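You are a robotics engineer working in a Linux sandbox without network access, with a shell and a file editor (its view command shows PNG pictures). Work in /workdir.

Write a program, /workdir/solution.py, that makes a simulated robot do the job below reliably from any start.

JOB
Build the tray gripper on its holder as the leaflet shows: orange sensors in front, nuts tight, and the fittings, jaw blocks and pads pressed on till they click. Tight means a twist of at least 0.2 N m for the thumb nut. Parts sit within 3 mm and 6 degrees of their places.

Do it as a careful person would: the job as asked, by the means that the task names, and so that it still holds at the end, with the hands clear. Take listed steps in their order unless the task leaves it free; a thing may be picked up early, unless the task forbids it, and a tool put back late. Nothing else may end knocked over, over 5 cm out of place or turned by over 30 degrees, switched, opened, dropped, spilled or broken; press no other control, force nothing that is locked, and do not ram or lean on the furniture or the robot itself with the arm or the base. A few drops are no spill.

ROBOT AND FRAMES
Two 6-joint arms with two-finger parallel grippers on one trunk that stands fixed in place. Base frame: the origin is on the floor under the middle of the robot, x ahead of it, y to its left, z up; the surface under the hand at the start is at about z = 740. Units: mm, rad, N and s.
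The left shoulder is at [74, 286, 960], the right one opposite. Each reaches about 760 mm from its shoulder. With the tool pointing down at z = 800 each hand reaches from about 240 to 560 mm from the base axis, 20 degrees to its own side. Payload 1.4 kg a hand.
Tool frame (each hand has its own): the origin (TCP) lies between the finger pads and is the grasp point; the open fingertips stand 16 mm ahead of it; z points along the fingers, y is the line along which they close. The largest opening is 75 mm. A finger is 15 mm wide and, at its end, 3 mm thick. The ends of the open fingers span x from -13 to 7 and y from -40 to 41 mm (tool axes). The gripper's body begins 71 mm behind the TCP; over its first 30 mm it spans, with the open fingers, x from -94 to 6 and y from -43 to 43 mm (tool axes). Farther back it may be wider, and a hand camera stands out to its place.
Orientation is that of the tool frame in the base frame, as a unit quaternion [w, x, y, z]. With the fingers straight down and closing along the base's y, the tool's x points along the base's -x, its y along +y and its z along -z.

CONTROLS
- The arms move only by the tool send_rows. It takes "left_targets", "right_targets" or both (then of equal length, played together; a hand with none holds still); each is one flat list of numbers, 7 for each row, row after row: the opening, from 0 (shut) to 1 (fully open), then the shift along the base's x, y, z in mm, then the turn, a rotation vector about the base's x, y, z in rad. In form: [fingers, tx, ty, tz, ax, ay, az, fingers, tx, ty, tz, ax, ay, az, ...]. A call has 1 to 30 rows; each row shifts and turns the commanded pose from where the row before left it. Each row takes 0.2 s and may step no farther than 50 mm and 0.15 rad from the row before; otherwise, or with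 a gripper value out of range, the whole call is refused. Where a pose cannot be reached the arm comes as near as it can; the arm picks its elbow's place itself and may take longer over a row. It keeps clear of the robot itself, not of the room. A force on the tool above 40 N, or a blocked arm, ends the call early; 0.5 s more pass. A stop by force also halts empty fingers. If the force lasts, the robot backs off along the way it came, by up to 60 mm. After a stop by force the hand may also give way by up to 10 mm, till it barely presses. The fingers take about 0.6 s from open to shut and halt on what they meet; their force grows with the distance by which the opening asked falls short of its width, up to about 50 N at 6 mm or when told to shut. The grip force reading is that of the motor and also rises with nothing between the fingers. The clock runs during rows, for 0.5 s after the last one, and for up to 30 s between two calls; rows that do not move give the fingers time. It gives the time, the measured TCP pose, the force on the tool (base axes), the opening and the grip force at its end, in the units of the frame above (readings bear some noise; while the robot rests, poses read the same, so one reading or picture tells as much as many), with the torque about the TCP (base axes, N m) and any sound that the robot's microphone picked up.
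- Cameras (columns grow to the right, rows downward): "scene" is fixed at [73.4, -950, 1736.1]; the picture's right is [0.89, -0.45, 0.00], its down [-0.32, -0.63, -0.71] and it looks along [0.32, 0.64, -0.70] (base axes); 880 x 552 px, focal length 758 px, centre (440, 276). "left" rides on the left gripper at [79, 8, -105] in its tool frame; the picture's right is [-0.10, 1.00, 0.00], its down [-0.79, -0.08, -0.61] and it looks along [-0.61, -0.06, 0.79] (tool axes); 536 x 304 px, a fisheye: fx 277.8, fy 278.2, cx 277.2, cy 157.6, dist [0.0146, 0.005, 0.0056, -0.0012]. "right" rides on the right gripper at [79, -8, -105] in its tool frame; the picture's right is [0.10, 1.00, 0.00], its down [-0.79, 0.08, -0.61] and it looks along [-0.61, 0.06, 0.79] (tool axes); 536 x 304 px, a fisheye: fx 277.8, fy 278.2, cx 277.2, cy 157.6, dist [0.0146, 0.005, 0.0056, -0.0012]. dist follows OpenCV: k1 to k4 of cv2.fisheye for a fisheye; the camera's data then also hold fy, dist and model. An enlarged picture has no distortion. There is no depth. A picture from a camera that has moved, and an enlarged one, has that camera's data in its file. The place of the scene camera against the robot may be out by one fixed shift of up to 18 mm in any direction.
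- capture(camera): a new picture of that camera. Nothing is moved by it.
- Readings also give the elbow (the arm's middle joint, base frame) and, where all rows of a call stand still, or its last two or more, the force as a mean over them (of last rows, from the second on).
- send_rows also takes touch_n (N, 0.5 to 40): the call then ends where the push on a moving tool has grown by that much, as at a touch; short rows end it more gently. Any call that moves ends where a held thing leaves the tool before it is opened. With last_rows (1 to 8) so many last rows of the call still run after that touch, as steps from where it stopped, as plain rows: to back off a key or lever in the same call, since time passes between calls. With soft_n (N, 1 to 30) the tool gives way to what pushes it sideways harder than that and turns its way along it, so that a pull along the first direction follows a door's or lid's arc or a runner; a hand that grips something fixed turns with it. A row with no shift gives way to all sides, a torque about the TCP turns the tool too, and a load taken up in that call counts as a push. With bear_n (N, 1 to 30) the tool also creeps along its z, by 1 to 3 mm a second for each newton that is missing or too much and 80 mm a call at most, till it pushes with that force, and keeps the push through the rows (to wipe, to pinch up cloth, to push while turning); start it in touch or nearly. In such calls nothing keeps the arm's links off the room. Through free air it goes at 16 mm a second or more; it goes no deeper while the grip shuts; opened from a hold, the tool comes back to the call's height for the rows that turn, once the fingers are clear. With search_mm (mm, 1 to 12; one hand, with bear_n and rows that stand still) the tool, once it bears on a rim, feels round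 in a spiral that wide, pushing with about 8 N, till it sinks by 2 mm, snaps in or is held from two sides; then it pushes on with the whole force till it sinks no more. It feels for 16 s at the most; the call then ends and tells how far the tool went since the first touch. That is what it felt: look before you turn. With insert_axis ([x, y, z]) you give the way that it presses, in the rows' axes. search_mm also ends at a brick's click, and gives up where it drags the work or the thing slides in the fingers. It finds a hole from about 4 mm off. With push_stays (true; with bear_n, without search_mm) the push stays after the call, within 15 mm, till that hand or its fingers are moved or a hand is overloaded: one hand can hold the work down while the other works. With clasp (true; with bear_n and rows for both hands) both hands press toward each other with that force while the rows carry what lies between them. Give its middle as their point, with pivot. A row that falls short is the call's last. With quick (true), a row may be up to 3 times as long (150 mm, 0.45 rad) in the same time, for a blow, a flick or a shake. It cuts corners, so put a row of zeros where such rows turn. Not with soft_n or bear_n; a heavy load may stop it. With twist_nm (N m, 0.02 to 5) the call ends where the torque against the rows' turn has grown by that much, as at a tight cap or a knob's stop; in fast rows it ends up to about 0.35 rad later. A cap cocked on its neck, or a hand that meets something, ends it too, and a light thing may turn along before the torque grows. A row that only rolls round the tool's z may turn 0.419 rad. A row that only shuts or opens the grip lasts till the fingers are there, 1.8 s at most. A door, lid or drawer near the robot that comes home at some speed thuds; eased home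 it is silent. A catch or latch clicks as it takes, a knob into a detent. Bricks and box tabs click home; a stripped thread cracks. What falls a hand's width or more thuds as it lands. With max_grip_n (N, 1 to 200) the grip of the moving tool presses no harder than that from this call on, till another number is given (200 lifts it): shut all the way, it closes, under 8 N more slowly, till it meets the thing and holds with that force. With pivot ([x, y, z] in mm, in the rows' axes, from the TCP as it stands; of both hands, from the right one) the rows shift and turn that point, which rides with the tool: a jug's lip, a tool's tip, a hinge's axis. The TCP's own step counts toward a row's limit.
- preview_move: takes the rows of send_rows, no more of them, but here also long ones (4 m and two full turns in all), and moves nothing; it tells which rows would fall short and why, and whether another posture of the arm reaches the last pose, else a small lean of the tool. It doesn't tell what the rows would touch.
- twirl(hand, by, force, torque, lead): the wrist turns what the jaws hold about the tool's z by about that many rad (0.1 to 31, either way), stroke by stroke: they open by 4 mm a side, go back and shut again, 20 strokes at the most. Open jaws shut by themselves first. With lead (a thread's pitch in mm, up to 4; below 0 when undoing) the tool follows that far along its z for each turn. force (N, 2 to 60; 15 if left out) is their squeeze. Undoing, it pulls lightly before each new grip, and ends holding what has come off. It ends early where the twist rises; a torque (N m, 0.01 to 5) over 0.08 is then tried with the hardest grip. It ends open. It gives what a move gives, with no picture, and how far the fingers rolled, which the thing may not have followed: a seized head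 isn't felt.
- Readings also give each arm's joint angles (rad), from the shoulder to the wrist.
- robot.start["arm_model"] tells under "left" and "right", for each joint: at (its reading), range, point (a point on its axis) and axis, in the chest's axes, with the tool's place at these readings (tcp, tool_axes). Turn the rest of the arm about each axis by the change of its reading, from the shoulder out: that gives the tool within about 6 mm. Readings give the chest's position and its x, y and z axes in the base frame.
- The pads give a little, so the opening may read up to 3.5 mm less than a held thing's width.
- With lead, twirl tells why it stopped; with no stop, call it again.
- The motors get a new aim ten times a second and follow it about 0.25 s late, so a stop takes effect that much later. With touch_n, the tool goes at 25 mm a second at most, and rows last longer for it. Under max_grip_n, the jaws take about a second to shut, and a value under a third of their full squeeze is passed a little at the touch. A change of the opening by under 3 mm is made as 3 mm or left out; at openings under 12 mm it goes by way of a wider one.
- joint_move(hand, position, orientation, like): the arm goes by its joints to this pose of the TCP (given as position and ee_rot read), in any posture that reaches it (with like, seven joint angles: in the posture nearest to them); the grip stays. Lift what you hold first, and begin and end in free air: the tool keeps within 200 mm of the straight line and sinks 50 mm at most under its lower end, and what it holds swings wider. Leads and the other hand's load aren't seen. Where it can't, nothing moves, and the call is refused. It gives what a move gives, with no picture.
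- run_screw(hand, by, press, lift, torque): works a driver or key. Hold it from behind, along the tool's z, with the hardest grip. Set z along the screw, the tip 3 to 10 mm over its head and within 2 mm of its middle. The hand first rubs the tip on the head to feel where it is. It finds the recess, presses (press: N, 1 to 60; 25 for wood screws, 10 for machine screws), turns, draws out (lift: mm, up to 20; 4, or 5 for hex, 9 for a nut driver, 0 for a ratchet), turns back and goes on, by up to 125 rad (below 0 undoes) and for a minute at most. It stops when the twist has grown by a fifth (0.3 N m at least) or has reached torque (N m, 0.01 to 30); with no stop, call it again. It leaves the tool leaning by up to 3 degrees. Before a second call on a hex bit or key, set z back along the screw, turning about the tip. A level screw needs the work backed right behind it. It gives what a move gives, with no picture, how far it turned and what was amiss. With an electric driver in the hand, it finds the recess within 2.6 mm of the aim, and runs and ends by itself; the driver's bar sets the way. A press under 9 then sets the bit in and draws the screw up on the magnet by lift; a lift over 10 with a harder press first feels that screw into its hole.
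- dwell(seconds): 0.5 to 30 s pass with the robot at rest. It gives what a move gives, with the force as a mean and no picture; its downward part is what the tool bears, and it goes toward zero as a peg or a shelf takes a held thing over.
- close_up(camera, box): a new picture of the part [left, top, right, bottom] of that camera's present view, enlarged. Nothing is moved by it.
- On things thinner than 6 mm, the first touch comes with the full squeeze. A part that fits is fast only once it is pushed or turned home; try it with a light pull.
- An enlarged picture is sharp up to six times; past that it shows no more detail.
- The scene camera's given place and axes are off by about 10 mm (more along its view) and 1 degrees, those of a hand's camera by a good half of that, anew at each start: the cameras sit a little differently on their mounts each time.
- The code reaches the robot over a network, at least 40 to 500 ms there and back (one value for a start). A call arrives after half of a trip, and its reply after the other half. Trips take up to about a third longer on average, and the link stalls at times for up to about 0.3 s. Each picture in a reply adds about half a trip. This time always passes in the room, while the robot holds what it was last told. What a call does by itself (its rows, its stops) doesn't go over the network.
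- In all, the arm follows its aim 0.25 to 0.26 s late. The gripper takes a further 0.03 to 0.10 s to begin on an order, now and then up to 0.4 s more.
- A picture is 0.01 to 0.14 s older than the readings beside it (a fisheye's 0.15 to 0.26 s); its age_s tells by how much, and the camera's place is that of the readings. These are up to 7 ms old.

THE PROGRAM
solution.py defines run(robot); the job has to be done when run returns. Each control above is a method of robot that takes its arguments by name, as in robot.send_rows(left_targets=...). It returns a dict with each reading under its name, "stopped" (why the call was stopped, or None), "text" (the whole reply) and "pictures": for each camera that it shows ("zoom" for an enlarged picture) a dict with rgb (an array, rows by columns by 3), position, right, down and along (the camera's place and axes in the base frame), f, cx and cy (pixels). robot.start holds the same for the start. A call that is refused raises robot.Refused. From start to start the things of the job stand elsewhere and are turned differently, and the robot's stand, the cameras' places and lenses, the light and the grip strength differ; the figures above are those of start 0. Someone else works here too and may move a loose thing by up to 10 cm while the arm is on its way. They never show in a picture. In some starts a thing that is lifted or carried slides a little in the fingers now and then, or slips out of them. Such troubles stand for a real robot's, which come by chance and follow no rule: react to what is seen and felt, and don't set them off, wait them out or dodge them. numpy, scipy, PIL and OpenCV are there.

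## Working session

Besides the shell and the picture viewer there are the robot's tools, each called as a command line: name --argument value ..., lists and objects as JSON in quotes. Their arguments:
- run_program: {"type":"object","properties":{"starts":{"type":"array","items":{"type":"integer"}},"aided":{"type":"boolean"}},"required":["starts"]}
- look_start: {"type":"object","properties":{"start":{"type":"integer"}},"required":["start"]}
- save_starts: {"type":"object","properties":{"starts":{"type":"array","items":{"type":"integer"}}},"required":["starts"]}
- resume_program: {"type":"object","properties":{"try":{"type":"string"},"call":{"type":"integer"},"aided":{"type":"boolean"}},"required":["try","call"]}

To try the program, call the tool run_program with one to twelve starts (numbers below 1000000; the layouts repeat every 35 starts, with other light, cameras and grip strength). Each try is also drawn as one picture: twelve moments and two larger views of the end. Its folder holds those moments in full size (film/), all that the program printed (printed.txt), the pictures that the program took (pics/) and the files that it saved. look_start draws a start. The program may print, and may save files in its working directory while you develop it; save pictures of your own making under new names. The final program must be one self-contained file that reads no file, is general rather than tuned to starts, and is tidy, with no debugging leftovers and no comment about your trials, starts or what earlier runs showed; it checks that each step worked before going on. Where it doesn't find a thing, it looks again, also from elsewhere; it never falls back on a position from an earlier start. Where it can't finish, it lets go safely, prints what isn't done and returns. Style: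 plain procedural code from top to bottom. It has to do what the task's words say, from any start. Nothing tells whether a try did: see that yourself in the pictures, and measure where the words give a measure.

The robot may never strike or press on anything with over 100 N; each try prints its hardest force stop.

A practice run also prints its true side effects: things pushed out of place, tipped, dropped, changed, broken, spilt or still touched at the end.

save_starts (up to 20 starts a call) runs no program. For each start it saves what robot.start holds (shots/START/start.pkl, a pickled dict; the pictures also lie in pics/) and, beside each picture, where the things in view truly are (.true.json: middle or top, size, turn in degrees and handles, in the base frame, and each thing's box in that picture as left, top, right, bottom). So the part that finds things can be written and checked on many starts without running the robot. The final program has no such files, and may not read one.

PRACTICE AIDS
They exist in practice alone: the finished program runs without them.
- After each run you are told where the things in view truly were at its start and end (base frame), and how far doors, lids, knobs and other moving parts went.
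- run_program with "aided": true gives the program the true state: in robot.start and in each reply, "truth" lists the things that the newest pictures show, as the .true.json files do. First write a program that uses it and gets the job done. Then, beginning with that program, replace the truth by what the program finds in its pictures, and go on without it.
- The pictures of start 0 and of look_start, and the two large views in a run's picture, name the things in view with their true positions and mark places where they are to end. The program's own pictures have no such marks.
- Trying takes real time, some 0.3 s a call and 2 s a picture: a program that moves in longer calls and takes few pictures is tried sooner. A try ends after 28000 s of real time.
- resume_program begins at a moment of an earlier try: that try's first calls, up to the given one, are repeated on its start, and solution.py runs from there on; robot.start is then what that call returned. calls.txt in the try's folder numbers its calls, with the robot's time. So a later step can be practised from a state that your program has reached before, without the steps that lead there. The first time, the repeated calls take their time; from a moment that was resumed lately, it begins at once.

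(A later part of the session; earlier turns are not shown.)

```bash
cd /workdir; cat src/70_motion.py src/25_parts.py
```

```text
# ---------------------------------------------------------------------------------- moving

def tool_reading(reply, hand):
    w, x, y, z = reply[hand + "_ee_rot"]
    return frame(Rotation.from_quat([x, y, z, w]).as_matrix(), reply[hand + "_position"])


def listen(reply):
    world["clicks"] += any(sound in str(reply.get("heard", "")) for sound in ("snap", "click"))


def note(reply):
    """Takes over the readings of a reply."""
    for hand in HANDS:
        arm = world[hand]
        arm.update(read=tool_reading(reply, hand), gap=reply[hand + "_finger_gap"], force=np.array(reply[hand + "_force"]))
        if arm["holds"] and arm["gap"] < max(arm["width"] - 5, 1):
            forget(arm["holds"])
            arm["holds"] = None
    listen(reply)


def send(arm, frames=(), rest=1, shut=(), start=None, **options):
    """Sends the tool through frames, given as it would read them, with the fingers shut in those rows.
    Its aim is taken to be at start, or else where it is. Gives the last reply."""
    hand, before = arm["name"], arm["read"]
    frames = np.array([before if start is None else start, *frames])
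    steps = [np.r_[b[:3, 3] - a[:3, 3], turn_vector(b[:3, :3] @ a[:3, :3].T)] for a, b in zip(frames, frames[1:])]
    rows = [[arm["opening"] * (i not in shut), *map(float, step)] for i, step in enumerate(steps + [np.zeros(6)] * rest)]
    for i in range(0, len(rows), 30):
        reply = world["robot"].send_rows(**{hand + "_targets": sum(rows[i:i + 30], [])}, **options)
        note(reply)
        if reply["stopped"]:
            break
    free = len(frames) > 1 and start is None and not reply["stopped"]
    q = joints_for(hand, frames if free else np.array([before, arm["read"]]))[0]
    for change in np.diff(q, axis=0):
        arm["lag"] = np.clip(arm["lag"] + change / .0016, -1, 1)
    shake(arm, np.abs(q[-1] - q[0]).max(), .02)
    return reply


def set_jaws(arm, gap):
    arm["opening"] = float(gap) / 75
    return send(arm)


def glide(arm, goal, pace=14., **options):
    """Moves the tool straight to a frame, by that many mm a row."""
    start, end = arm["read"], reading_for(arm, goal)
    count = int(max(length(end[:3, 3] - start[:3, 3]) / pace, angle_between(start, end) / .08)) + 1
    return send(arm, between(start, end, count), **options)


def miss(arm, goal, point=16 * Z):
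    """How far a point of the tool is from where it would be with the tool at goal, and the angle between the two."""
    T = pose(arm)
    return length(apply(T, point) - apply(goal, point)), angle_between(T, goal)


def creep(arm, goal, within, point=16 * Z):
    """Glides to a frame, and corrects once more if the joints' friction leaves the tool off it."""
    for _ in range(2):
        distance, angle = miss(arm, goal, point)
        if distance < within and angle < within * DEG:
            break
        share = 1 - .25 * (distance < 2)
        if glide(arm, pose(arm) @ twist(share * untwist(inverse(pose(arm)) @ goal)))["stopped"]:
            break


def push(arm, way, force, pace=3.):
    """Moves the tool by up to way, until it meets that force. Tells whether it did."""
    start, count = arm["read"], int(length(way) / pace) + 1
    if send(arm, shift(np.outer(np.arange(1, count + 1) / count, way)) @ start, 0, touch_n=force)["stopped"]:
        return True
    beyond = start[:3, 3] + way - arm["read"][:3, 3]
    if length(beyond) > 2.5:
        send(arm, shift(np.outer([-.5, -1], beyond)) @ arm["read"], 0)
    return False


def lean(arm, force, point, ahead=0., wiggle=0.):
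    """Goes a few mm ahead, presses with a point of the tool, wiggles sideways by so many mm, and eases off again.
    Each joint's aim is set off by just what it gives under that force, so nothing is twisted or pushed aside."""
    hand, as_read = arm["name"], arm["read"] @ inverse(pose(arm))
    force = as_read[:3, :3] @ force
    there = shift(ahead * unit(force)) @ arm["read"]
    q = joints_for(hand, there)[0]
    _, points, axes = skeleton(hand, q)
    give = np.cross(axes, apply(as_read, point) - points) @ force / STIFFNESS
    give = np.clip(q + give, np.minimum(q, LOWEST), np.maximum(q, HIGHEST)) - q
    count = int(max(length(force) / 6 + 1, np.abs(give).sum() / .1)) + 1
    aims = [*between(arm["read"], there, 2)] if ahead else []
    aims += [*skeleton(hand, q + np.outer(np.arange(1, count + 1) / count, give))[0]]
    if wiggle:
        circle = turn(np.outer(np.arange(9) * 2 * np.pi / 5, unit(force))) @ unit(np.cross(force, X))
        aims += [*(shift(wiggle * np.r_[.5, .7, .8, .9, 1, 1, 1, 1, 0][:, None] * circle) @ aims[-1])]
    if not send(arm, aims, start=arm["read"])["stopped"]:
        send(arm, between(aims[-1], arm["read"], count), 0, start=aims[-1])


def follow(arm, path):
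    """Goes along true joint values, more slowly round their corners and with a load."""
    hand, q, pace = arm["name"], [path[0]], 22 if arm["holds"] else 44
    for a, b in zip(path, path[1:]):
        T = skeleton(hand, np.linspace(a, b, 41))[0]
        turns = angle_between(T[1:], T[:-1])
        way = np.r_[0, np.cumsum(np.maximum(length(np.diff(T[:, :3, 3], axis=0)) / pace, turns / .13))]
        spent = np.r_[0, np.cumsum(np.diff(way) / np.minimum(.4 + .6 * np.minimum(way[1:], way[-1] - way[:-1]), 1))]
        q += list(np.linspace(a, b, 41)[0] + np.outer(
            np.interp(np.linspace(0, spent[-1], int(spent[-1]) + 2)[1:], spent, np.linspace(0, 1, 41)), b - a))
    biases = np.linspace(bias_of(arm), bias_of(arm, reading_for(arm, skeleton(hand, path[-1])[0])), len(q))
    return not send(arm, skeleton(hand, np.array(q) - biases)[0][1:], rest=2)["stopped"]


def travel(arm, goal, gap=None):
    """Takes the tool to a frame on a free way, with the other arm parked. Opens empty fingers to gap on the way."""
    other = other_arm(arm)
    if not other["parked"] and goal is not None:
        travel(other, None)
    arm["parked"] = goal is None
    goal = skeleton(arm["name"], PARKED[arm["name"]])[0] if goal is None else goal
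    load = arm["holds"]
    if gap is not None and gap < arm["gap"] - 20:
        set_jaws(arm, gap)
    elif gap is not None:
        arm["opening"] = float(gap) / 75
    for _ in range(2):
        path = find_path(arm, goal, max(arm["gap"], gap or 0))
        if path is None or arm["holds"] is not load:
            return False
        if follow(arm, path) and miss(arm, goal)[0] < 6:
            return arm["holds"] is load
    return False


# ---------------------------------------------------------------------------------- looking

def snap(arm, pixels=None, least=45):
    """A picture of an arm's camera: the whole view, or a close-up that takes in these pixels of it."""
    robot, hand = world["robot"], arm["name"]
    world["pictures"] += 1
    if pixels is None:
        reply = robot.capture(camera=hand)
    else:
        size = arm["lens"]["size"]
        low, high = np.clip(pixels.min(0), 0, size), np.clip(pixels.max(0), 0, size)
        half = int(np.clip((high - low).max() / 2 + 8, least, size[1] / 2))
        centre = np.clip((low + high) / 2, half, size - half).astype(int)
        reply = robot.close_up(camera=hand, box=np.r_[centre - half, centre + half].tolist())
    listen(reply)
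    return read_picture(arm, reply["pictures"][hand if pixels is None else "zoom"])


def look_at(arm, points, but=(), least=70):
    """A close-up of points in the base frame, with the bearings that it gives taken in."""
    pic = snap(arm, project(arm["lens"], apply(inverse(pose(arm["camera"])), points)), least)
    observe_fingers(pic)
    take_bearings(pic, but)
    return pic


def corners_of(thing):
    return apply(pose(thing), SHAPES[thing["kind"]]["corners"])


def missing():
    """The kinds of which some thing's place is not known, those that are easily told first."""
    return [kind for kind in KINDS if any(t["kind"] == kind and not t["known"] for t in world["things"])]


def sight(arm, T, points, obstacles=None):
    """How well, from 0 to 1, an arm's camera sees points with the tool at the frames T. With obstacles, for one frame."""
    camera = T @ arm["camera"]["base"]
    seen = apply(inverse(camera), points)
    pixels = project(arm["lens"], seen)
    well = inside(arm["lens"], pixels, 25) * (pixels[..., 1] < arm["lens"]["centre"][1] + 20) * np.clip(1.7 - length(seen) / 300, 0, 1)
    return well if obstacles is None else well * ~hidden(camera[:3, 3], points, obstacles + [(hand_shape(75), T)])


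def go_and_see(points, been, but=()):
    """Takes the camera that can do it best to a new place from which these points show. Gives its arm, or None."""
    views, obstacles = [], bodies(but)
    for arm in (world[hand] for hand in HANDS if not world[hand]["holds"]):
        q = world["random"].uniform((-1.4, -.4, .6, 0, -.8, -1.6), (1.4, 1.3, 2.4, 1.4, .8, 1.6), (6000, 6))
        tools = skeleton(arm["name"], q)[0]
        eyes = tools @ arm["camera"]["base"]
        fine = (tools[:, 2, 3] > TABLE + 90) & (tools[:, 0, 3] > 240) & (eyes[:, 2, 2] < -.5)
        tools = tools[fine & np.all([length(eyes[:, :3, 3] - eye) > 110 for eye in been + [0 * Z]], axis=0)]
        tools = tools[np.argsort(-sight(arm, tools, points).mean(1) + .1 * length(tools[:, :3, 3] - points.mean(0)) / 300)[:60]]
        tools = tools[robot_clearance(arm["name"], tools, 75., bodies() + hazards(), 30) > 25][:14]
        views += [(sight(arm, T, points, obstacles).mean() + .05 * (not arm["parked"]), arm, T) for T in tools]
    for _, arm, T in sorted(views, key=lambda view: -view[0])[:3]:
        if travel(arm, T, 75):
            been.append(pose(arm["camera"])[:3, 3])
            return arm
    return None


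def lookout_points():
    """The points of TABLE_GRID, lifted out of the fixtures."""
    covered = np.any([distance_to(body, apply(inverse(T), TABLE_GRID)) < 2 for body, T in bodies()], axis=0)
    return TABLE_GRID + 24 * covered[:, None] * Z


def inspect(arm, pic):
    """Recognises the fixtures in a whole view, and loose parts in close-ups of the spots that are left."""
    observe_fingers(pic)
    if take_bearings(pic):
        forget_the_gone(pic)
    free = recognise(pic, [kind for kind in missing() if kind in FIXTURES])
    note_table(pic)
    eye = pose(arm["camera"])[:3, 3]
    world["unseen"] *= 1 - .8 * sight(arm, pose(arm), lookout_points(), bodies())
    for pixels, _ in blobs(pic, (free > 1) & (pic["colours"][0][..., GREEN] == 0))[:14]:
        distance = length(table_points(pic, pixels).mean(0) - eye)
        if not missing() or distance > 480 or (free[tuple(pixels.astype(int).T[::-1])] > 0).mean() < .4:
            continue
        close = snap(arm, pixels, int(np.clip(18000 / distance, 45, 70)))
        take_bearings(close)
        recognise(close, missing())
        free = open_pixels(pic)


def inspect_for(arm, pic, thing):
    """Takes close-ups of the places in a whole view at which a fallen part may lie."""
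    body, tried = SHAPES[thing["kind"]], []
    for fit in fallen_fits(pic, thing["kind"], []):
        place = apply(fit["T"], body["middle"])
        if len(tried) < 4 and all(length(place - other) > 30 for other in tried):
            tried.append(place)
            if find_fallen(look_at(arm, apply(fit["T"], body["corners"]), least=55), thing, [fit["T"]]):
                return


def viewpoints():
    """Tool frames, high over the table, from which the cameras see all of it."""
    rows = ((270, 990, 0), (400, 975, 12), (500, 955, 28))
    order = ((0, 170), (0, 420), (1, 420), (1, 170), (2, 170), (2, 420))
    return [(world[hand], shift((rows[i][0], side * y, rows[i][1])) @ about(Y, (180 - rows[i][2]) * DEG))
            for hand, side in (("right", -1), ("left", 1)) for i, y in order]


def survey():
    """Looks over the whole table for all things."""
    for arm, T in viewpoints():
        if missing() and travel(arm, T, 75):
            inspect(arm, snap(arm))
    seek(KINDS, 5)


def seek(kinds, views):
    """Looks where missing things are most likely to be, from ever new places and ever less strictly, until all of these kinds are found."""
    been = []
    for _ in range(views):
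        lost = [t for t in world["things"] if t["kind"] in kinds and not t["known"]]
        if not lost:
            return
        points = lookout_points()
        odds = sum(.05 if t["last"] is None else .004 + np.exp(-.5 * (length((points - t["last"])[:, :2]) / 75) ** 2) for t in lost)
        odds = odds * world["unseen"] * (within_table(points) > -1)
        if arm := go_and_see(world["random"].choice(points, 120, p=odds / odds.sum()), been):
            pic = snap(arm)
            inspect(arm, pic)
            for thing in lost:
                if not thing["known"] and thing["kind"] not in FIXTURES:
                    inspect_for(arm, pic, thing)
        world["lenience"] = min(world["lenience"] + .015, .1)


# ---------------------------------------------------------------------------------- parts
# Every part goes in along its own -z. Per kind: how it can rest on the table, the colour that
# gives it away, its mass in kg, how many equal sides it has about z, how far it slides home,
# and where it is pinched: (point, closing axis, width, half sizes of the pinched face, cost).

def tipped(*degrees):
    return [about(Y, angle * DEG) for angle in degrees]


def rolled(*degrees):
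    return [about(X, angle * DEG) for angle in degrees]


def level_pin(centre, side):
    """The frame of a lock pin whose knob starts at centre and points to that side."""
    return shift(centre) @ about(X, -side * np.pi / 2) @ shift(-25 * Z)


def end_to_end(size, half):
    return (0, 0, size / 2), Z, size, (half, half, 0), 6


ROUND = 24
KINDS = {
    "holder": dict(rests=tipped(0), colour=YELLOW),
    "rack": dict(rests=tipped(0), colour=ORANGE),
    "block": dict(rests=tipped(0), colour=RED),
    "leaflet": dict(rests=tipped(0), colour=LIGHT),
    "stand": dict(rests=tipped(0), colour=LIGHT),
    "head": dict(rests=tipped(0, 90, -90, 180) + rolled(90), colour=LIGHT, mass=.7, sides=1, travel=45.5,
                 pinches=[((0, y, 20), X, 52, (0, 40, 11), abs(y) / 12) for y in (0, -45, 45)]
                 + [((0, y, 16), Z, 32, (24, 14, 0), 3) for y in (-52, 52)]),
    "adapter": dict(rests=tipped(0), colour=DARK, mass=.15, sides=1, travel=55.5,
                    pinches=[((0, y, 6), X, 52, (0, 25, 4), abs(y) / 20) for y in (0, -30, 30)]
                    + [((0, y, 4), X, 52, (0, 8, 4), 4) for y in (0, -46, 46)] + [((0, y, 5), Z, 10, (20, 7, 0), 6) for y in (-47, 47)]),
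    "jaw": dict(rests=rolled(0, 90) + tipped(90), colour=BLUE, mass=.15, sides=2, travel=9, resists=4,
                pinches=[((x, 0, z), Y, 24, (14, 0, 12), abs(x) / 15) for x, z in ((0, 20), (-44, 16), (44, 16))]
                + [((x, 0, 16), Z, 32, (12, 11, 0), 1 + abs(x) / 15) for x in (0, -46, 46)]),
    "nut": dict(rests=tipped(0, 180, 90, 46), colour=YELLOW, mass=.03, sides=12, travel=13.5, resists=6, thread=6, play=(1, 1, 8),
                pinches=[((0, 0, 10), Y, 25.1, (3, 0, 5), 0), end_to_end(15, 7)]),
    "pad": dict(rests=rolled(0, 90) + tipped(90), colour=LIGHT, mass=.02, sides=2, travel=10, resists=4,
                pinches=[((x, 0, 11), Y, 16, (12, 0, 7), abs(x) / 10) for x in (0, -24, 24)]
                + [((x, 0, 9.4), Z, 18.6, (12, 7, 0), 2) for x in (0, -24, 24)]),
    "buffer": dict(rests=tipped(0, 90, 75, 180), colour=DARK, mass=.01, sides=ROUND, travel=13,
                   pinches=[((0, 0, 22.5), Y, 16, (0, 0, 7), 0), ((0, 0, 6), Y, 8, (0, 0, 5), 8), end_to_end(33, 2.5)]),
    "sensor": dict(rests=tipped(92, 76, 0, 180), colour=ORANGE, mass=.02, sides=ROUND, travel=13,
                   pinches=[((0, 0, z), Y, 13, (0, 0, 9), (z - 29) / 30) for z in (29, 37)]
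                   + [((0, 0, 6), Y, 8, (0, 0, 5), 8), end_to_end(47.3, 2.5)]),
    "fitting": dict(rests=tipped(90, 75, 0, 180), colour=BLUE, mass=.02, sides=ROUND, travel=12, resists=5,
                    pinches=[((0, 0, 28), Y, 14.9, (0, 0, 5.5), 0), ((0, 0, 6), Y, 8, (0, 0, 4.5), 8), end_to_end(34.3, 2.5)]),
    "pin": dict(rests=tipped(90, 80, 180), colour=RED, mass=.01, sides=ROUND, travel=25,
                pinches=[((0, 0, 33), Y, 14, (0, 0, 6.5), 0), ((0, 0, 12), Y, 5, (0, 0, 9), 8), end_to_end(41, 1.5)]),
    "plate": dict(rests=rolled(90), colour=LIGHT, mass=.07, sides=2, travel=20, play=(1.6, .5, .4),
                  pinches=[((x, 0, 97), Y, 4, (14, 0, 11), abs(x) / 20) for x in (0, -18, 18)]
                  + [((x, 0, z), Y, 4, (3, 0, 12), 6) for x in (-27.6, 27.6) for z in (14, 55)] + [((0, 0, 13), Y, 4, (14, 0, 11), 6)]
                  + [((0, 0, z), X, 64, (0, 2, 20), 2) for z in (25, 60, 88)]
                  + [((x, 0, z), X, width, (0, 2, 12), 3 + abs(x) / 8) for x, width in ((0, 9.9), (-27.6, 8.8), (27.6, 8.8)) for z in (50, 66)]),
    "dowel": dict(rests=tipped(0, 90), colour=GREY, mass=.01, sides=ROUND, travel=12,
                  pinches=[((0, 0, 24), Y, 8, (0, 0, 5.5), 0), end_to_end(30.6, 2.5)]),
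}

# How a part may be set down on its way, and what the risk of that costs.
LAYOVERS = {kind: list(zip(rests, prices)) for kind, rests, prices in (
    ("head", tipped(0, 90, -90) + rolled(90), (0, 3, 3, 6)), ("adapter", tipped(0), (0,)),
    ("jaw", rolled(0, 90) + tipped(90), (0, 0, 3)), ("pad", rolled(0, 90) + tipped(90), (0, 0, 5)),
    ("nut", tipped(0, 90, 102), (0, 6, 8)), ("plate", rolled(90), (6,)), ("dowel", tipped(0, 90), (1, 6)),
    ("buffer", tipped(0, 90, 110), (1, 4, 9)), ("sensor", tipped(92), (3,)),
    ("fitting", tipped(90, 110), (3, 9)), ("pin", tipped(90, 110), (2, 9)))}

# What the fixtures hold at first, in their own frames.
KIT = {
    "rack": [(kind, shift((x, y, z))) for kind, y, z in (("sensor", -24, 5), ("fitting", 24, 6)) for x in (-24, 24)],
    "stand": [("plate", shift((0, y, 4))) for y in (-22, 22)],
    "block": [("pin", level_pin((0, 30.8 * side, 23.7), side)) for side in (-1, 1)],
}
FIXTURES = ("holder", "rack", "block", "leaflet", "stand")
FILLED = {kind: shape(SHAPES[kind], *(moved(SHAPES[part], T) for part, T in KIT[kind])) for kind in KIT}

# The leaflet's steps: each part with its seat in the holder's frame (x to the back, y to the left),
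# and the kind of thing that it sits on.
STEPS = (
    [("dowel", shift((15, y, 28)), "holder") for y in (-13, 13)]
    + [("adapter", shift((0, 0, 40)), "holder"), ("head", shift((0, 0, 50)), "holder")]
    + [("nut", shift((0, y, 82)), "holder") for y in (-42, 42)]
    + [("fitting", shift((-6, y, 70)), "head") for y in (-14, 14)]
    + [("jaw", shift((0, y, 82)), "head") for y in (-75, 75)]
    + [("buffer", shift((47, y, 101)), "jaw") for y in (-75, 75)]
    + [("sensor", shift((-47, y, 101)), "jaw") for y in (-75, 75)]
    + [("plate", shift((0, y, 94)), "jaw") for y in (-75, 75)]
    + [("pin", level_pin((0, 87 * side, 104), side), "jaw") for side in (-1, 1)]
    + [("pad", shift((0, y, 194)), "plate") for y in (-75, 75)])

CLICKING = ("fitting", "jaw", "pad")
PRESSES = (15, 21, 27, 33)  # the forces by which they are pressed on, one after the other
PITCH = 1.  # of the studs' thread

# Half turns after which a part looks much the same.
FLIPS = {"head": (Z,), "adapter": (X, Y, Z), "jaw": (X,), "pad": (X,), "plate": (X,)}


def half_turn(kind, axis):
    return shift(SHAPES[kind]["middle"]) @ about(axis, np.pi) @ shift(-SHAPES[kind]["middle"])


def resting(kind, R, x=0., y=0.):
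    """The frame of a thing that lies on the table, turned by R, with its middle over x, y."""
    body = SHAPES[kind]
    middle = R[:3, :3] @ (body["middle"] * (kind not in FIXTURES))
    lowest = 0 if kind in FIXTURES else (body["corners"] @ R[2, :3]).min()
    return frame(R[:3, :3], (x - middle[0], y - middle[1], TABLE - lowest))
```

```bash
cd /workdir; cat src/10_frames.py src/30_arm.py; cat dev/tl.py; sed -n 1,200p dev/hook.py
```

```text
"""Builds the tray gripper on its holder, in the order of the leaflet.

The hand cameras find every thing by fitting its shape to the edges and colours of a picture.
One Kalman filter holds the places of all things and the errors of both arms and cameras.
A planner picks the arm and the grip for each part, and sets the part down to take it anew
where no single grip serves. Units are mm, rad, N and s; frames are 4 x 4 matrices.
"""
import cv2
import numpy as np
from scipy.spatial import ConvexHull
from scipy.spatial.transform import Rotation

TABLE = 740.0
HANDS = ("left", "right")
X, Y, Z = np.eye(3)
DEG = np.pi / 180

world = {}  # all that is known at present; filled by begin()


# ---------------------------------------------------------------------------------- frames

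def length(v):
    return np.sqrt(np.sum(np.square(v), axis=-1))


def unit(v):
    return v / (length(v)[..., None] + 1e-12)


def turn(v):
    """The rotation matrices of rotation vectors."""
    v = np.asarray(v, float)
    return cv2.Rodrigues(v)[0] if v.ndim == 1 else Rotation.from_rotvec(v).as_matrix()


def turn_vector(R):
    return Rotation.from_matrix(R).as_rotvec()


def frame(R=np.eye(3), p=(0, 0, 0)):
    R, p = np.asarray(R, float), np.asarray(p, float)
    T = np.zeros(np.broadcast_shapes(R.shape[:-2], p.shape[:-1]) + (4, 4))
    T[..., :3, :3], T[..., :3, 3], T[..., 3, 3] = R, p, 1
    return T


def shift(p):
    return frame(p=p)


def about(axis, angle):
    return frame(turn(np.multiply.outer(angle, axis)))


def inverse(T):
    R = np.swapaxes(T[..., :3, :3], -1, -2)
    return frame(R, -(R @ T[..., :3, 3:])[..., 0])


def apply(T, points):
    points = np.asarray(points, float)
    origin = T[..., :3, 3] if points.ndim == 1 else T[..., None, :3, 3]
    return points @ np.swapaxes(T[..., :3, :3], -1, -2) + origin


def twist(x):
    """The frame of a small shift and turn, given as six numbers."""
    return frame(turn(x[..., 3:]), x[..., :3])


def untwist(T):
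    return np.concatenate([T[..., :3, 3], turn_vector(T[..., :3, :3])], axis=-1)


def adjoint(T):
    """Carries twists from the frame T to the frame that T is given in."""
    R, A = T[:3, :3], np.zeros((6, 6))
    A[:3, :3], A[3:, 3:], A[:3, 3:] = R, R, np.cross(T[:3, 3], R.T).T
    return A


def spread(point, along, around):
    """The covariance of a frame that may shift, and turn (in degrees) about one of its points."""
    A = adjoint(shift(point))
    sigma = np.r_[np.broadcast_to(along, 3), np.broadcast_to(around, 3) * DEG]
    return A @ np.diag(sigma ** 2) @ A.T


def between(start, end, count):
    """That many frames on the straight way from start to end."""
    shares = np.arange(1., count + 1)[:, None] / count
    spin = turn_vector(end[:3, :3] @ start[:3, :3].T)
    return frame(turn(shares * spin) @ start[:3, :3], start[:3, 3] + shares * (end[:3, 3] - start[:3, 3]))


def angle_between(T, U):
    return length(turn_vector(np.swapaxes(T[..., :3, :3], -1, -2) @ U[..., :3, :3]))


def square_frame(R, p):
    u, _, vt = np.linalg.svd(R)
    return frame(u @ vt, p)


# ---------------------------------------------------------------------------------- the arms
# Joint values: swing, upper arm from the vertical, elbow bend, wrist pitch, side tilt, roll.

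BASE = {"left": np.array([60., 300., 960.]), "right": np.array([60., -300., 960.])}
UPPER_ARM, FOREARM, WRIST_LINK, FOREARM_KINK = 264., 252.3, 74., .2402
WRIST = np.array([-43.7, 0., -166.3])  # in the tool frame
LOWEST = np.array([-1.9, -.9, .2, -1.47, -1.45, -1.99])
HIGHEST = np.array([1.9, 1.9, 2.65, 1.47, 1.45, 1.99])
STIFFNESS = np.array([350, 520, 320, 28, 25, 15]) * 1e3  # N mm per rad

# An idle arm waits here, out of the way, with its camera on the holder.
PARKED = {"left": np.array([.82, -.15, 1.72, 1.28, -.87, 1.2]), "right": np.array([-.82, -.15, 1.72, 1.28, .87, -1.2])}


def joints_for(hand, T, bias=0.):
    """The joint values of tool frames, and how far their readings keep from the limits (below 0: out of reach)."""
    w, z = apply(T, WRIST) - BASE[hand], T[..., :3, 2]
    swing = np.arctan2(w[..., 1], w[..., 0])
    out = np.stack([np.cos(swing), np.sin(swing), 0 * swing], axis=-1)
    side = np.cross(Z, out)
    lean = (z * side).sum(-1)
    pitch = np.arctan2((z * out).sum(-1), z[..., 2]) % (2 * np.pi)
    r = (w * out).sum(-1) - 20 - WRIST_LINK * np.sin(pitch)
    h = w[..., 2] - WRIST_LINK * np.cos(pitch)
    cosine = (r * r + h * h - UPPER_ARM ** 2 - FOREARM ** 2) / (2 * UPPER_ARM * FOREARM)
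    bend = np.arccos(np.clip(cosine, -1, 1))
    upper = np.arctan2(r, h) - np.arctan2(FOREARM * np.sin(bend), UPPER_ARM + FOREARM * np.cos(bend))
    level = side - z * lean[..., None]
    roll = np.arctan2((level * T[..., :3, 0]).sum(-1), (level * T[..., :3, 1]).sum(-1))
    q = np.stack([swing, upper, bend, pitch - upper - bend - FOREARM_KINK, np.arcsin(np.clip(lean, -1, 1)), roll], axis=-1)
    return q, np.minimum(q - bias - LOWEST, HIGHEST - q + bias).min(-1)


def skeleton(hand, q):
    """The tool frames of joint values, with a point on each joint's axis and the axes."""
    swing, upper, bend, wrist, lean, roll = (q[..., i, None] for i in range(6))
    out = np.cos(swing) * X + np.sin(swing) * Y
    side = np.cross(Z, out)
    link = [np.sin(a) * out + np.cos(a) * Z for a in (upper, upper + bend, upper + bend + FOREARM_KINK + wrist)]
    shoulder = BASE[hand] + 20 * out
    elbow = shoulder + UPPER_ARM * link[0]
    cuff = elbow + FOREARM * link[1]
    centre = cuff + WRIST_LINK * link[2]
    z = np.cos(lean) * link[2] + np.sin(lean) * side
    level = np.cos(lean) * side - np.sin(lean) * link[2]
    y = np.cos(roll) * level + np.sin(roll) * np.cross(z, level)
    R = np.stack([np.cross(y, z), y, z], axis=-1)
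    points = np.stack([BASE[hand] + 0 * out, shoulder, elbow, cuff, centre, centre], axis=-2)
    axes = np.stack([Z + 0 * out, side, side, side, np.cross(link[2], side), z], axis=-2)
    return frame(R, centre - R @ WRIST), points, axes


def gravity_torques(T, points, axes, load):
    """The torque of the links' weight and of the load (kg) on each joint, in N m."""
    masses = (((points[1] + points[2]) / 2, 1.4, 2), ((points[2] + points[3]) / 2, 1., 3), (points[3], .45, 4),
              (points[4], .4, 5), (apply(T, (-40, 0, -100)), .9, 6), (T[:3, 3], load, 6))
    return sum((np.cross(p - points, -Z) * axes).sum(1) * mass * 9.81e-3 * (np.arange(6) < joints) for p, mass, joints in masses)


# planner on the true layouts: python3 tl.py "[starts]" seed [path] [all]; seed>0: loose parts keep their places but get random yaws and are shifted up to 60 mm
from tp import *
import tp,json
NAMES={'adapter plate':'adapter','gripper head':'head','dowel pin':'dowel','finger plate':'plate','lock pin':'pin','tray sensor':'sensor','rubber buffer':'buffer','thumb nut':'nut','air fitting':'fitting','jaw block':'jaw','finger pad':'pad'}
def truth(s):
    T={}
    for c in('scene','left','right'):
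        for t in json.load(open(f'/workdir/shots/{s}/pics/000_{c}.true.json'))['things']: T[(NAMES[t['name']],tuple(t['centre']))]=t
    return T
def layout(s,seed):
    w=pickle.load(open('/workdir/surv/3.pkl','rb'));world.clear();world.update(w,grips={},lenience=0.,steps=[]);T=truth(s);rnd=np.random.default_rng(seed*100+s)
    for h in HANDS: world['x'][world[h]['at']]=ARM_MEAN
    first=np.array(min(c for k,c in T if k=='sensor'));H=things('holder')[0];move=shift(np.r_[first[:2]+(130,304),TABLE])@inverse(pose(H))
    for t in world['things']:
        t.setdefault('last',None);t.setdefault('misses',0)
        if t['kind'] in FIXTURES: put(t,None,resting(t['kind'],move@pose(t),*(move@pose(t))[:2,3]),np.eye(6)*1e-6)
        elif t['on'] is None: t['known']=False
    world['green']=1.*(TABLE_GRID[:,0]>pose(H)[0,3]-225)
    for (k,c),d in T.items():
        t=next((t for t in world['things'] if t['kind']==k and not t['known']),None)
        if t is None: continue
        R=about(Z,(d['yaw']+90)*DEG)@(about(X,np.pi/2) if d['tilt']>60 else np.eye(4))
        if k=='jaw' or k=='pad': R=about(Z,np.pi*0)@R
        put(t,None,resting(k,R,*c[:2]),np.eye(6)*1e-6)
    for t in world['things']:
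        if t['kind'] in FIXTURES or t['on'] is not None or (seed==0 and t['known']): continue
        k=t['kind'];U0=pose(t) if t['known'] else pose(things(k)[0]);m=apply(U0,SHAPES[k]['middle']);far=60 if t['known'] else 130
        for _ in range(300):
            a=rnd.uniform(0,6.3);p=m+rnd.uniform(0,far)*np.r_[np.cos(a),np.sin(a),0];U=resting(k,about(Z,rnd.uniform(0,6.3))@U0,*p[:2])
            pts=apply(U,np.vstack([SHAPES[k]['edges'][:,:3],SHAPES[k]['patches'][:,:3]]))
            if pose(H)[0,3]-200<p[0]<725 and min(length((p-BASE[h])[:2]) for h in HANDS)<665 and min(distance_to(b,apply(inverse(F),pts)).min() for b,F in bodies([t]))>20: put(t,None,U,np.eye(6)*1e-6);break
    for h in HANDS: world[h]['read']=skeleton(h,PARKED[h])[0]
tp.layout=layout
if __name__=='__main__':
    if sys.argv[1]=='far':
        for s in range(20):
            o=[]
            for (k,c),d in truth(s).items():
                r=min((length((np.array(c)-BASE[h])[:2]),h) for h in HANDS);v=(np.array(c)-BASE[r[1]])[:2]
                if r[0]>570 and k not in('plate','pin'): o.append(f"{k} r{r[0]:.0f} a{(d['yaw']+(90 if k in('jaw','pad') else 0)-np.degrees(np.arctan2(v[1],v[0]))+90)%180-90:.0f}{' side' if d['tilt']>60 else ''}")
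            print(s,len(truth(s)),np.array(min(c for k,c in truth(s) if k=='sensor'))[:2]+(130,304),o)
    else:
        for s in eval(sys.argv[1]): go(s,int(sys.argv[2]))
# ---- dev hook
import os,pickle,time,json,traceback,sys
NAMES={'adapter plate':'adapter','gripper head':'head','dowel pin':'dowel','finger plate':'plate','lock pin':'pin','tray sensor':'sensor','rubber buffer':'buffer','thumb nut':'nut','air fitting':'fitting','jaw block':'jaw','finger pad':'pad'}
np.set_printoptions(precision=2,suppress=True,linewidth=200)
D=dict(calls=0,t0=time.time(),pic=None,key=None,truth={},clock=0,depth=0,n=0)
_log=open('log.txt','w',buffering=1)
def L(*a): print(f"{time.time()-D['t0']:6.1f} c{D['calls']}"+' '*(1+D['depth']),*a,file=_log)
def _key(r): return 'k%.1f_%d_%d'%(r['clock'],sum(r['left_position'])*10,sum(r['right_position'])*10)
def _nearest(r):
    import glob
    fs=sorted(glob.glob('/workdir/snaps/k*.pkl'),key=os.path.getmtime)[::-1];best=None
    for f in fs:
        c,a,b=map(float,os.path.basename(f)[1:-4].split('_'))
        if abs(a-sum(r['left_position'])*10)<60 and abs(b-sum(r['right_position'])*10)<60:
            w=pickle.load(open(f,'rb'));d=sum(length(w[h]['read'][:3,3]-r[h+'_position']) for h in HANDS)+abs(c-r['clock'])/100
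            if best is None or d<best[0]: best=(d,f,w)
    L('RESUME',best[:2]);return best[2]
def overlay(pic,rgb):
    im=cv2.convertScaleAbs(np.asarray(rgb)[...,::-1].copy(),alpha=1.25)
    for t in things()+[pic['arm']]:
        body=pic['hand'] if t['kind']=='hand' else SHAPES[t['kind']]
        C=relation(t,pic['arm']['camera'])[0]
        if not inside(pic,project(pic,apply(C,body['edges'][::3,:3]))).any(): continue
        p,d,_=in_view(pic,body,C,bodies(but=[t]))
        col=(0,0,255) if t.get('seen')==pic['no'] else (0,255,255)
        for a in project(pic,apply(C,p)): cv2.circle(im,tuple(int(v) for v in a*16),14,col,-1,cv2.LINE_AA,4)
    return im
def flush():
    if D['pic'] is not None:
        pic,rgb,n=D['pic'];D['pic']=None;os.makedirs('ov',exist_ok=True)
        cv2.imwrite('ov/%03d.jpg'%n,overlay(pic,rgb),[1,88])
def desc(T): return f"{T[:3,3].round(1)} yaw{np.arctan2(T[1,0],T[0,0])/DEG:.1f} tilt{np.arccos(np.clip(T[2,2],-1,1))/DEG:.1f}"
class Rob:
    def __init__(s,r): s.r=r;s.start=r.start;s.Refused=r.Refused
    def __getattr__(s,name):
        def f(**k):
            flush();r=D['via'](s.r,name,k) if 'via' in D else getattr(s.r,name)(**k);D['calls']+=1
            if 'pictures' in r and r['pictures']: D['shown']=r.get('truth')
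            for t in r.get('truth') or []: D['truth'].setdefault(NAMES.get(t['name'],t['name']),{})[tuple(t.get('centre',()))]=t
            D['last']=r
            if 'clock' in r:
                D['key']=_key(r);D['keycall']=D['calls'];D['clock']=r['clock']
                h=k.get('hand') or ('left' if 'left_targets' in k else 'right');rows=np.reshape(k.get(h+'_targets',np.zeros(7)),(-1,7))
                opt={a:(np.round(b,2).tolist() if isinstance(b,list) else b) for a,b in k.items() if 'targets' not in a}
                known=('left','right','clock','chest','stopped','text','pictures','truth')
                extra={a:b for a,b in r.items() if not a.startswith(known)}
                L(name[:5],h[0],f"n{len(rows)} o{rows[0,0]*75:.0f}",rows[:,1:4].sum(0).round(1),opt or '','->',f"t{r['clock']:.1f}",r[h+'_position'],'F',r[h+'_force'],'T',r[h+'_torque'],'gap',r[h+'_finger_gap'],r[h+'_gripper_force'],(r['stopped'] or '').replace('; the commanded pose is now the measured one',' [reset]').replace("the force on the tool changed by as much as was asked; the commanded pose now lies on the row's line, as far along as the tool got",'TOUCH').replace('stopped in ','').replace(' (right hand)','').replace(' (left hand)',''),extra or '')
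                tx=[l for l in r['text'].split('\n') if l.strip() and not l.startswith(('left','right','clock','chest','stopped'))]
                tx+=[l for l in r['text'].split('\n') if 'since the first' in l and l not in tx]
                if tx: L('   TEXT',' | '.join(tx)[:700])
            elif 'heard' in r['text']: L('   TEXT',r['text'][:300])
            return r
        return f
_rp=read_picture
def read_picture(arm,data):
    flush();pic=_rp(arm,data);D['n']+=1;D['pic']=(pic,data['rgb'],D['n']);pic['no']=world['pictures'];L('PIC',D['n'],arm['name'][0],'fish' if 'dist' in pic else 'zoom f%.0f'%pic['f'][0])
    if os.path.exists('/workdir/dev/KEEP'):
        os.makedirs('st',exist_ok=True);pickle.dump((_state(),arm['name'],{**{k:v for k,v in data.items() if k!='rgb'},'truth':D.get('shown')},cv2.imencode('.png',np.asarray(data['rgb']))[1]),open('st/%03d.pkl'%D['n'],'wb'))
    return pic
_tf=try_fit
def try_fit(pic,thing,*extra):
    f=_tf(pic,thing,*extra)
    if f:
        C=relation(thing,pic['arm']['camera'])[0];m=SHAPES[thing['kind']]['middle'];d=pose(pic['arm']['camera'])[:3,:3]@(apply(f['C'],m)-apply(C,m))
        L('   fit',thing['kind'],('wide' if extra[0]==thing['at'] else 'wobble') if extra else '',f"n{f['count']} e{f['edges']:.2f} c{f['colours']:.2f} s{f['surprise']:.1f} r{f['reach']:.0f}",d.round(1),f"{length(turn_vector(C[:3,:3].T@f['C'][:3,:3]))/DEG:.1f}deg")
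    return f
def _state():
    w={k:v for k,v in world.items() if k not in('robot','grips')};w['P']=w['P'].copy();return w
def _short(a):
    if isinstance(a,dict): return a.get('name') or a.get('kind') or ('leg' if 'grip' in a else 'pic')
    if isinstance(a,np.ndarray): return desc(a) if a.shape==(4,4) else a.round(2) if a.size<7 else 'arr'
    return round(a,2) if isinstance(a,float) else a if isinstance(a,(int,str,bool,type(None),np.bool_)) else type(a).__name__
def trace(name,snap=False,after=None):
    g=globals()
    if name not in g: return
    f=g[name]
    def w(*a,**k):
        if snap and D['key']:
            os.makedirs('/workdir/snaps',exist_ok=True);pickle.dump(_state(),open(f"/workdir/snaps/{D['key']}.pkl",'wb'));L('SNAP call',D['keycall'])
        L('>',name,*[_short(x) for x in a]);D['depth']+=1
        try: r=f(*a,**k)
        finally: D['depth']-=1
        L('<',name,_short(r),after(r,*a) if after else '');return r
    g[name]=w
trace('settle',after=lambda r,p,t,f:f"{desc(pose(t))} mid {middle(t).round(1)} n{f['count']} e{f['edges']:.2f} c{f['colours']:.2f} sc{f['scale']:.2f}")
for _n in('survey','travel','take','set_down','install','tighten','twist_home','put_away','slide_in','find_mouth','bring','press_on_top','check_load','go_and_see','make_fast','nudge','straighten','inspect_for'): trace(_n)
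trace('find_fallen',after=lambda r,p,t,s:f"{desc(pose(t))} mid {middle(t).round(1)} on {t['on'] and t['on']['kind']}" if r else '')
trace('push_in',after=lambda r,arm,step,f:desc(inverse(seat_of(step))@pose(arm['holds'])) if arm['holds'] else '')
trace('lean_in',after=lambda r,arm,step,*f:desc(inverse(seat_of(step))@pose(arm['holds'])) if arm['holds'] else '')
trace('find_on_seat',after=lambda r,arm,t,step,*a:desc(inverse(seat_of(step))@pose(t)))
trace('forget')
trace('look_at_seat',after=lambda r,arm,t,step,*d:desc(inverse(seat_of(step))@pose(t)))
trace('fit_part',True)
def tdesc(T): return f"t{np.degrees(np.arccos(np.clip(-T[2,2],-1,1)))*(1 if T[2,0]<=0.01 else -1):.0f}s{np.degrees(np.arcsin(np.clip(abs(T[2,1]),0,1))):.0f}"
def _leg(t,r): return f"{middle(t).round()} cost{r['cost']:.1f} {r['arm']['name']} w{r['width']} sl{r['slack']} sk{length(r['skew'])/DEG*(1 if r['skew'][2] else -1)+0:.0f} {tdesc(pose(t)@r['spin']@r['grip'])}>{tdesc(r['target']@r['grip'])} "+('final' if r['final'] else desc(r['target']))
trace('next_leg',after=lambda r,*a:_leg(*r) if r else '')
def report():
    for t in things():
        tr=D['truth'].get(t['kind']);m=middle(t)
        if tr:
            c=min(tr,key=lambda c:length(m-c));L('TRUTH',t['kind'],desc(pose(t)),'err',(m-c).round(1),'true',c,tr[c].get('yaw'),tr[c].get('tilt'))
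        else: L('EST',t['kind'],desc(pose(t)))
    L('missing',missing());print('missing',missing())
def main(): build();finish()
def run(robot):
    rob=Rob(robot)
    try:
        if robot.start.get('clock',0)>0:
            world.clear();world.update(_nearest(robot.start),robot=rob,grips={});note(robot.start);D['key']=_key(robot.start);D['keycall']=0
        else: begin(rob)
        main()
    except Exception: L(traceback.format_exc());print(traceback.format_exc()[-900:])
    flush();report();print('real %.0f s, clock %.0f, calls %d, pics %d'%(time.time()-D['t0'],D['clock'],D['calls'],D['n']))
```

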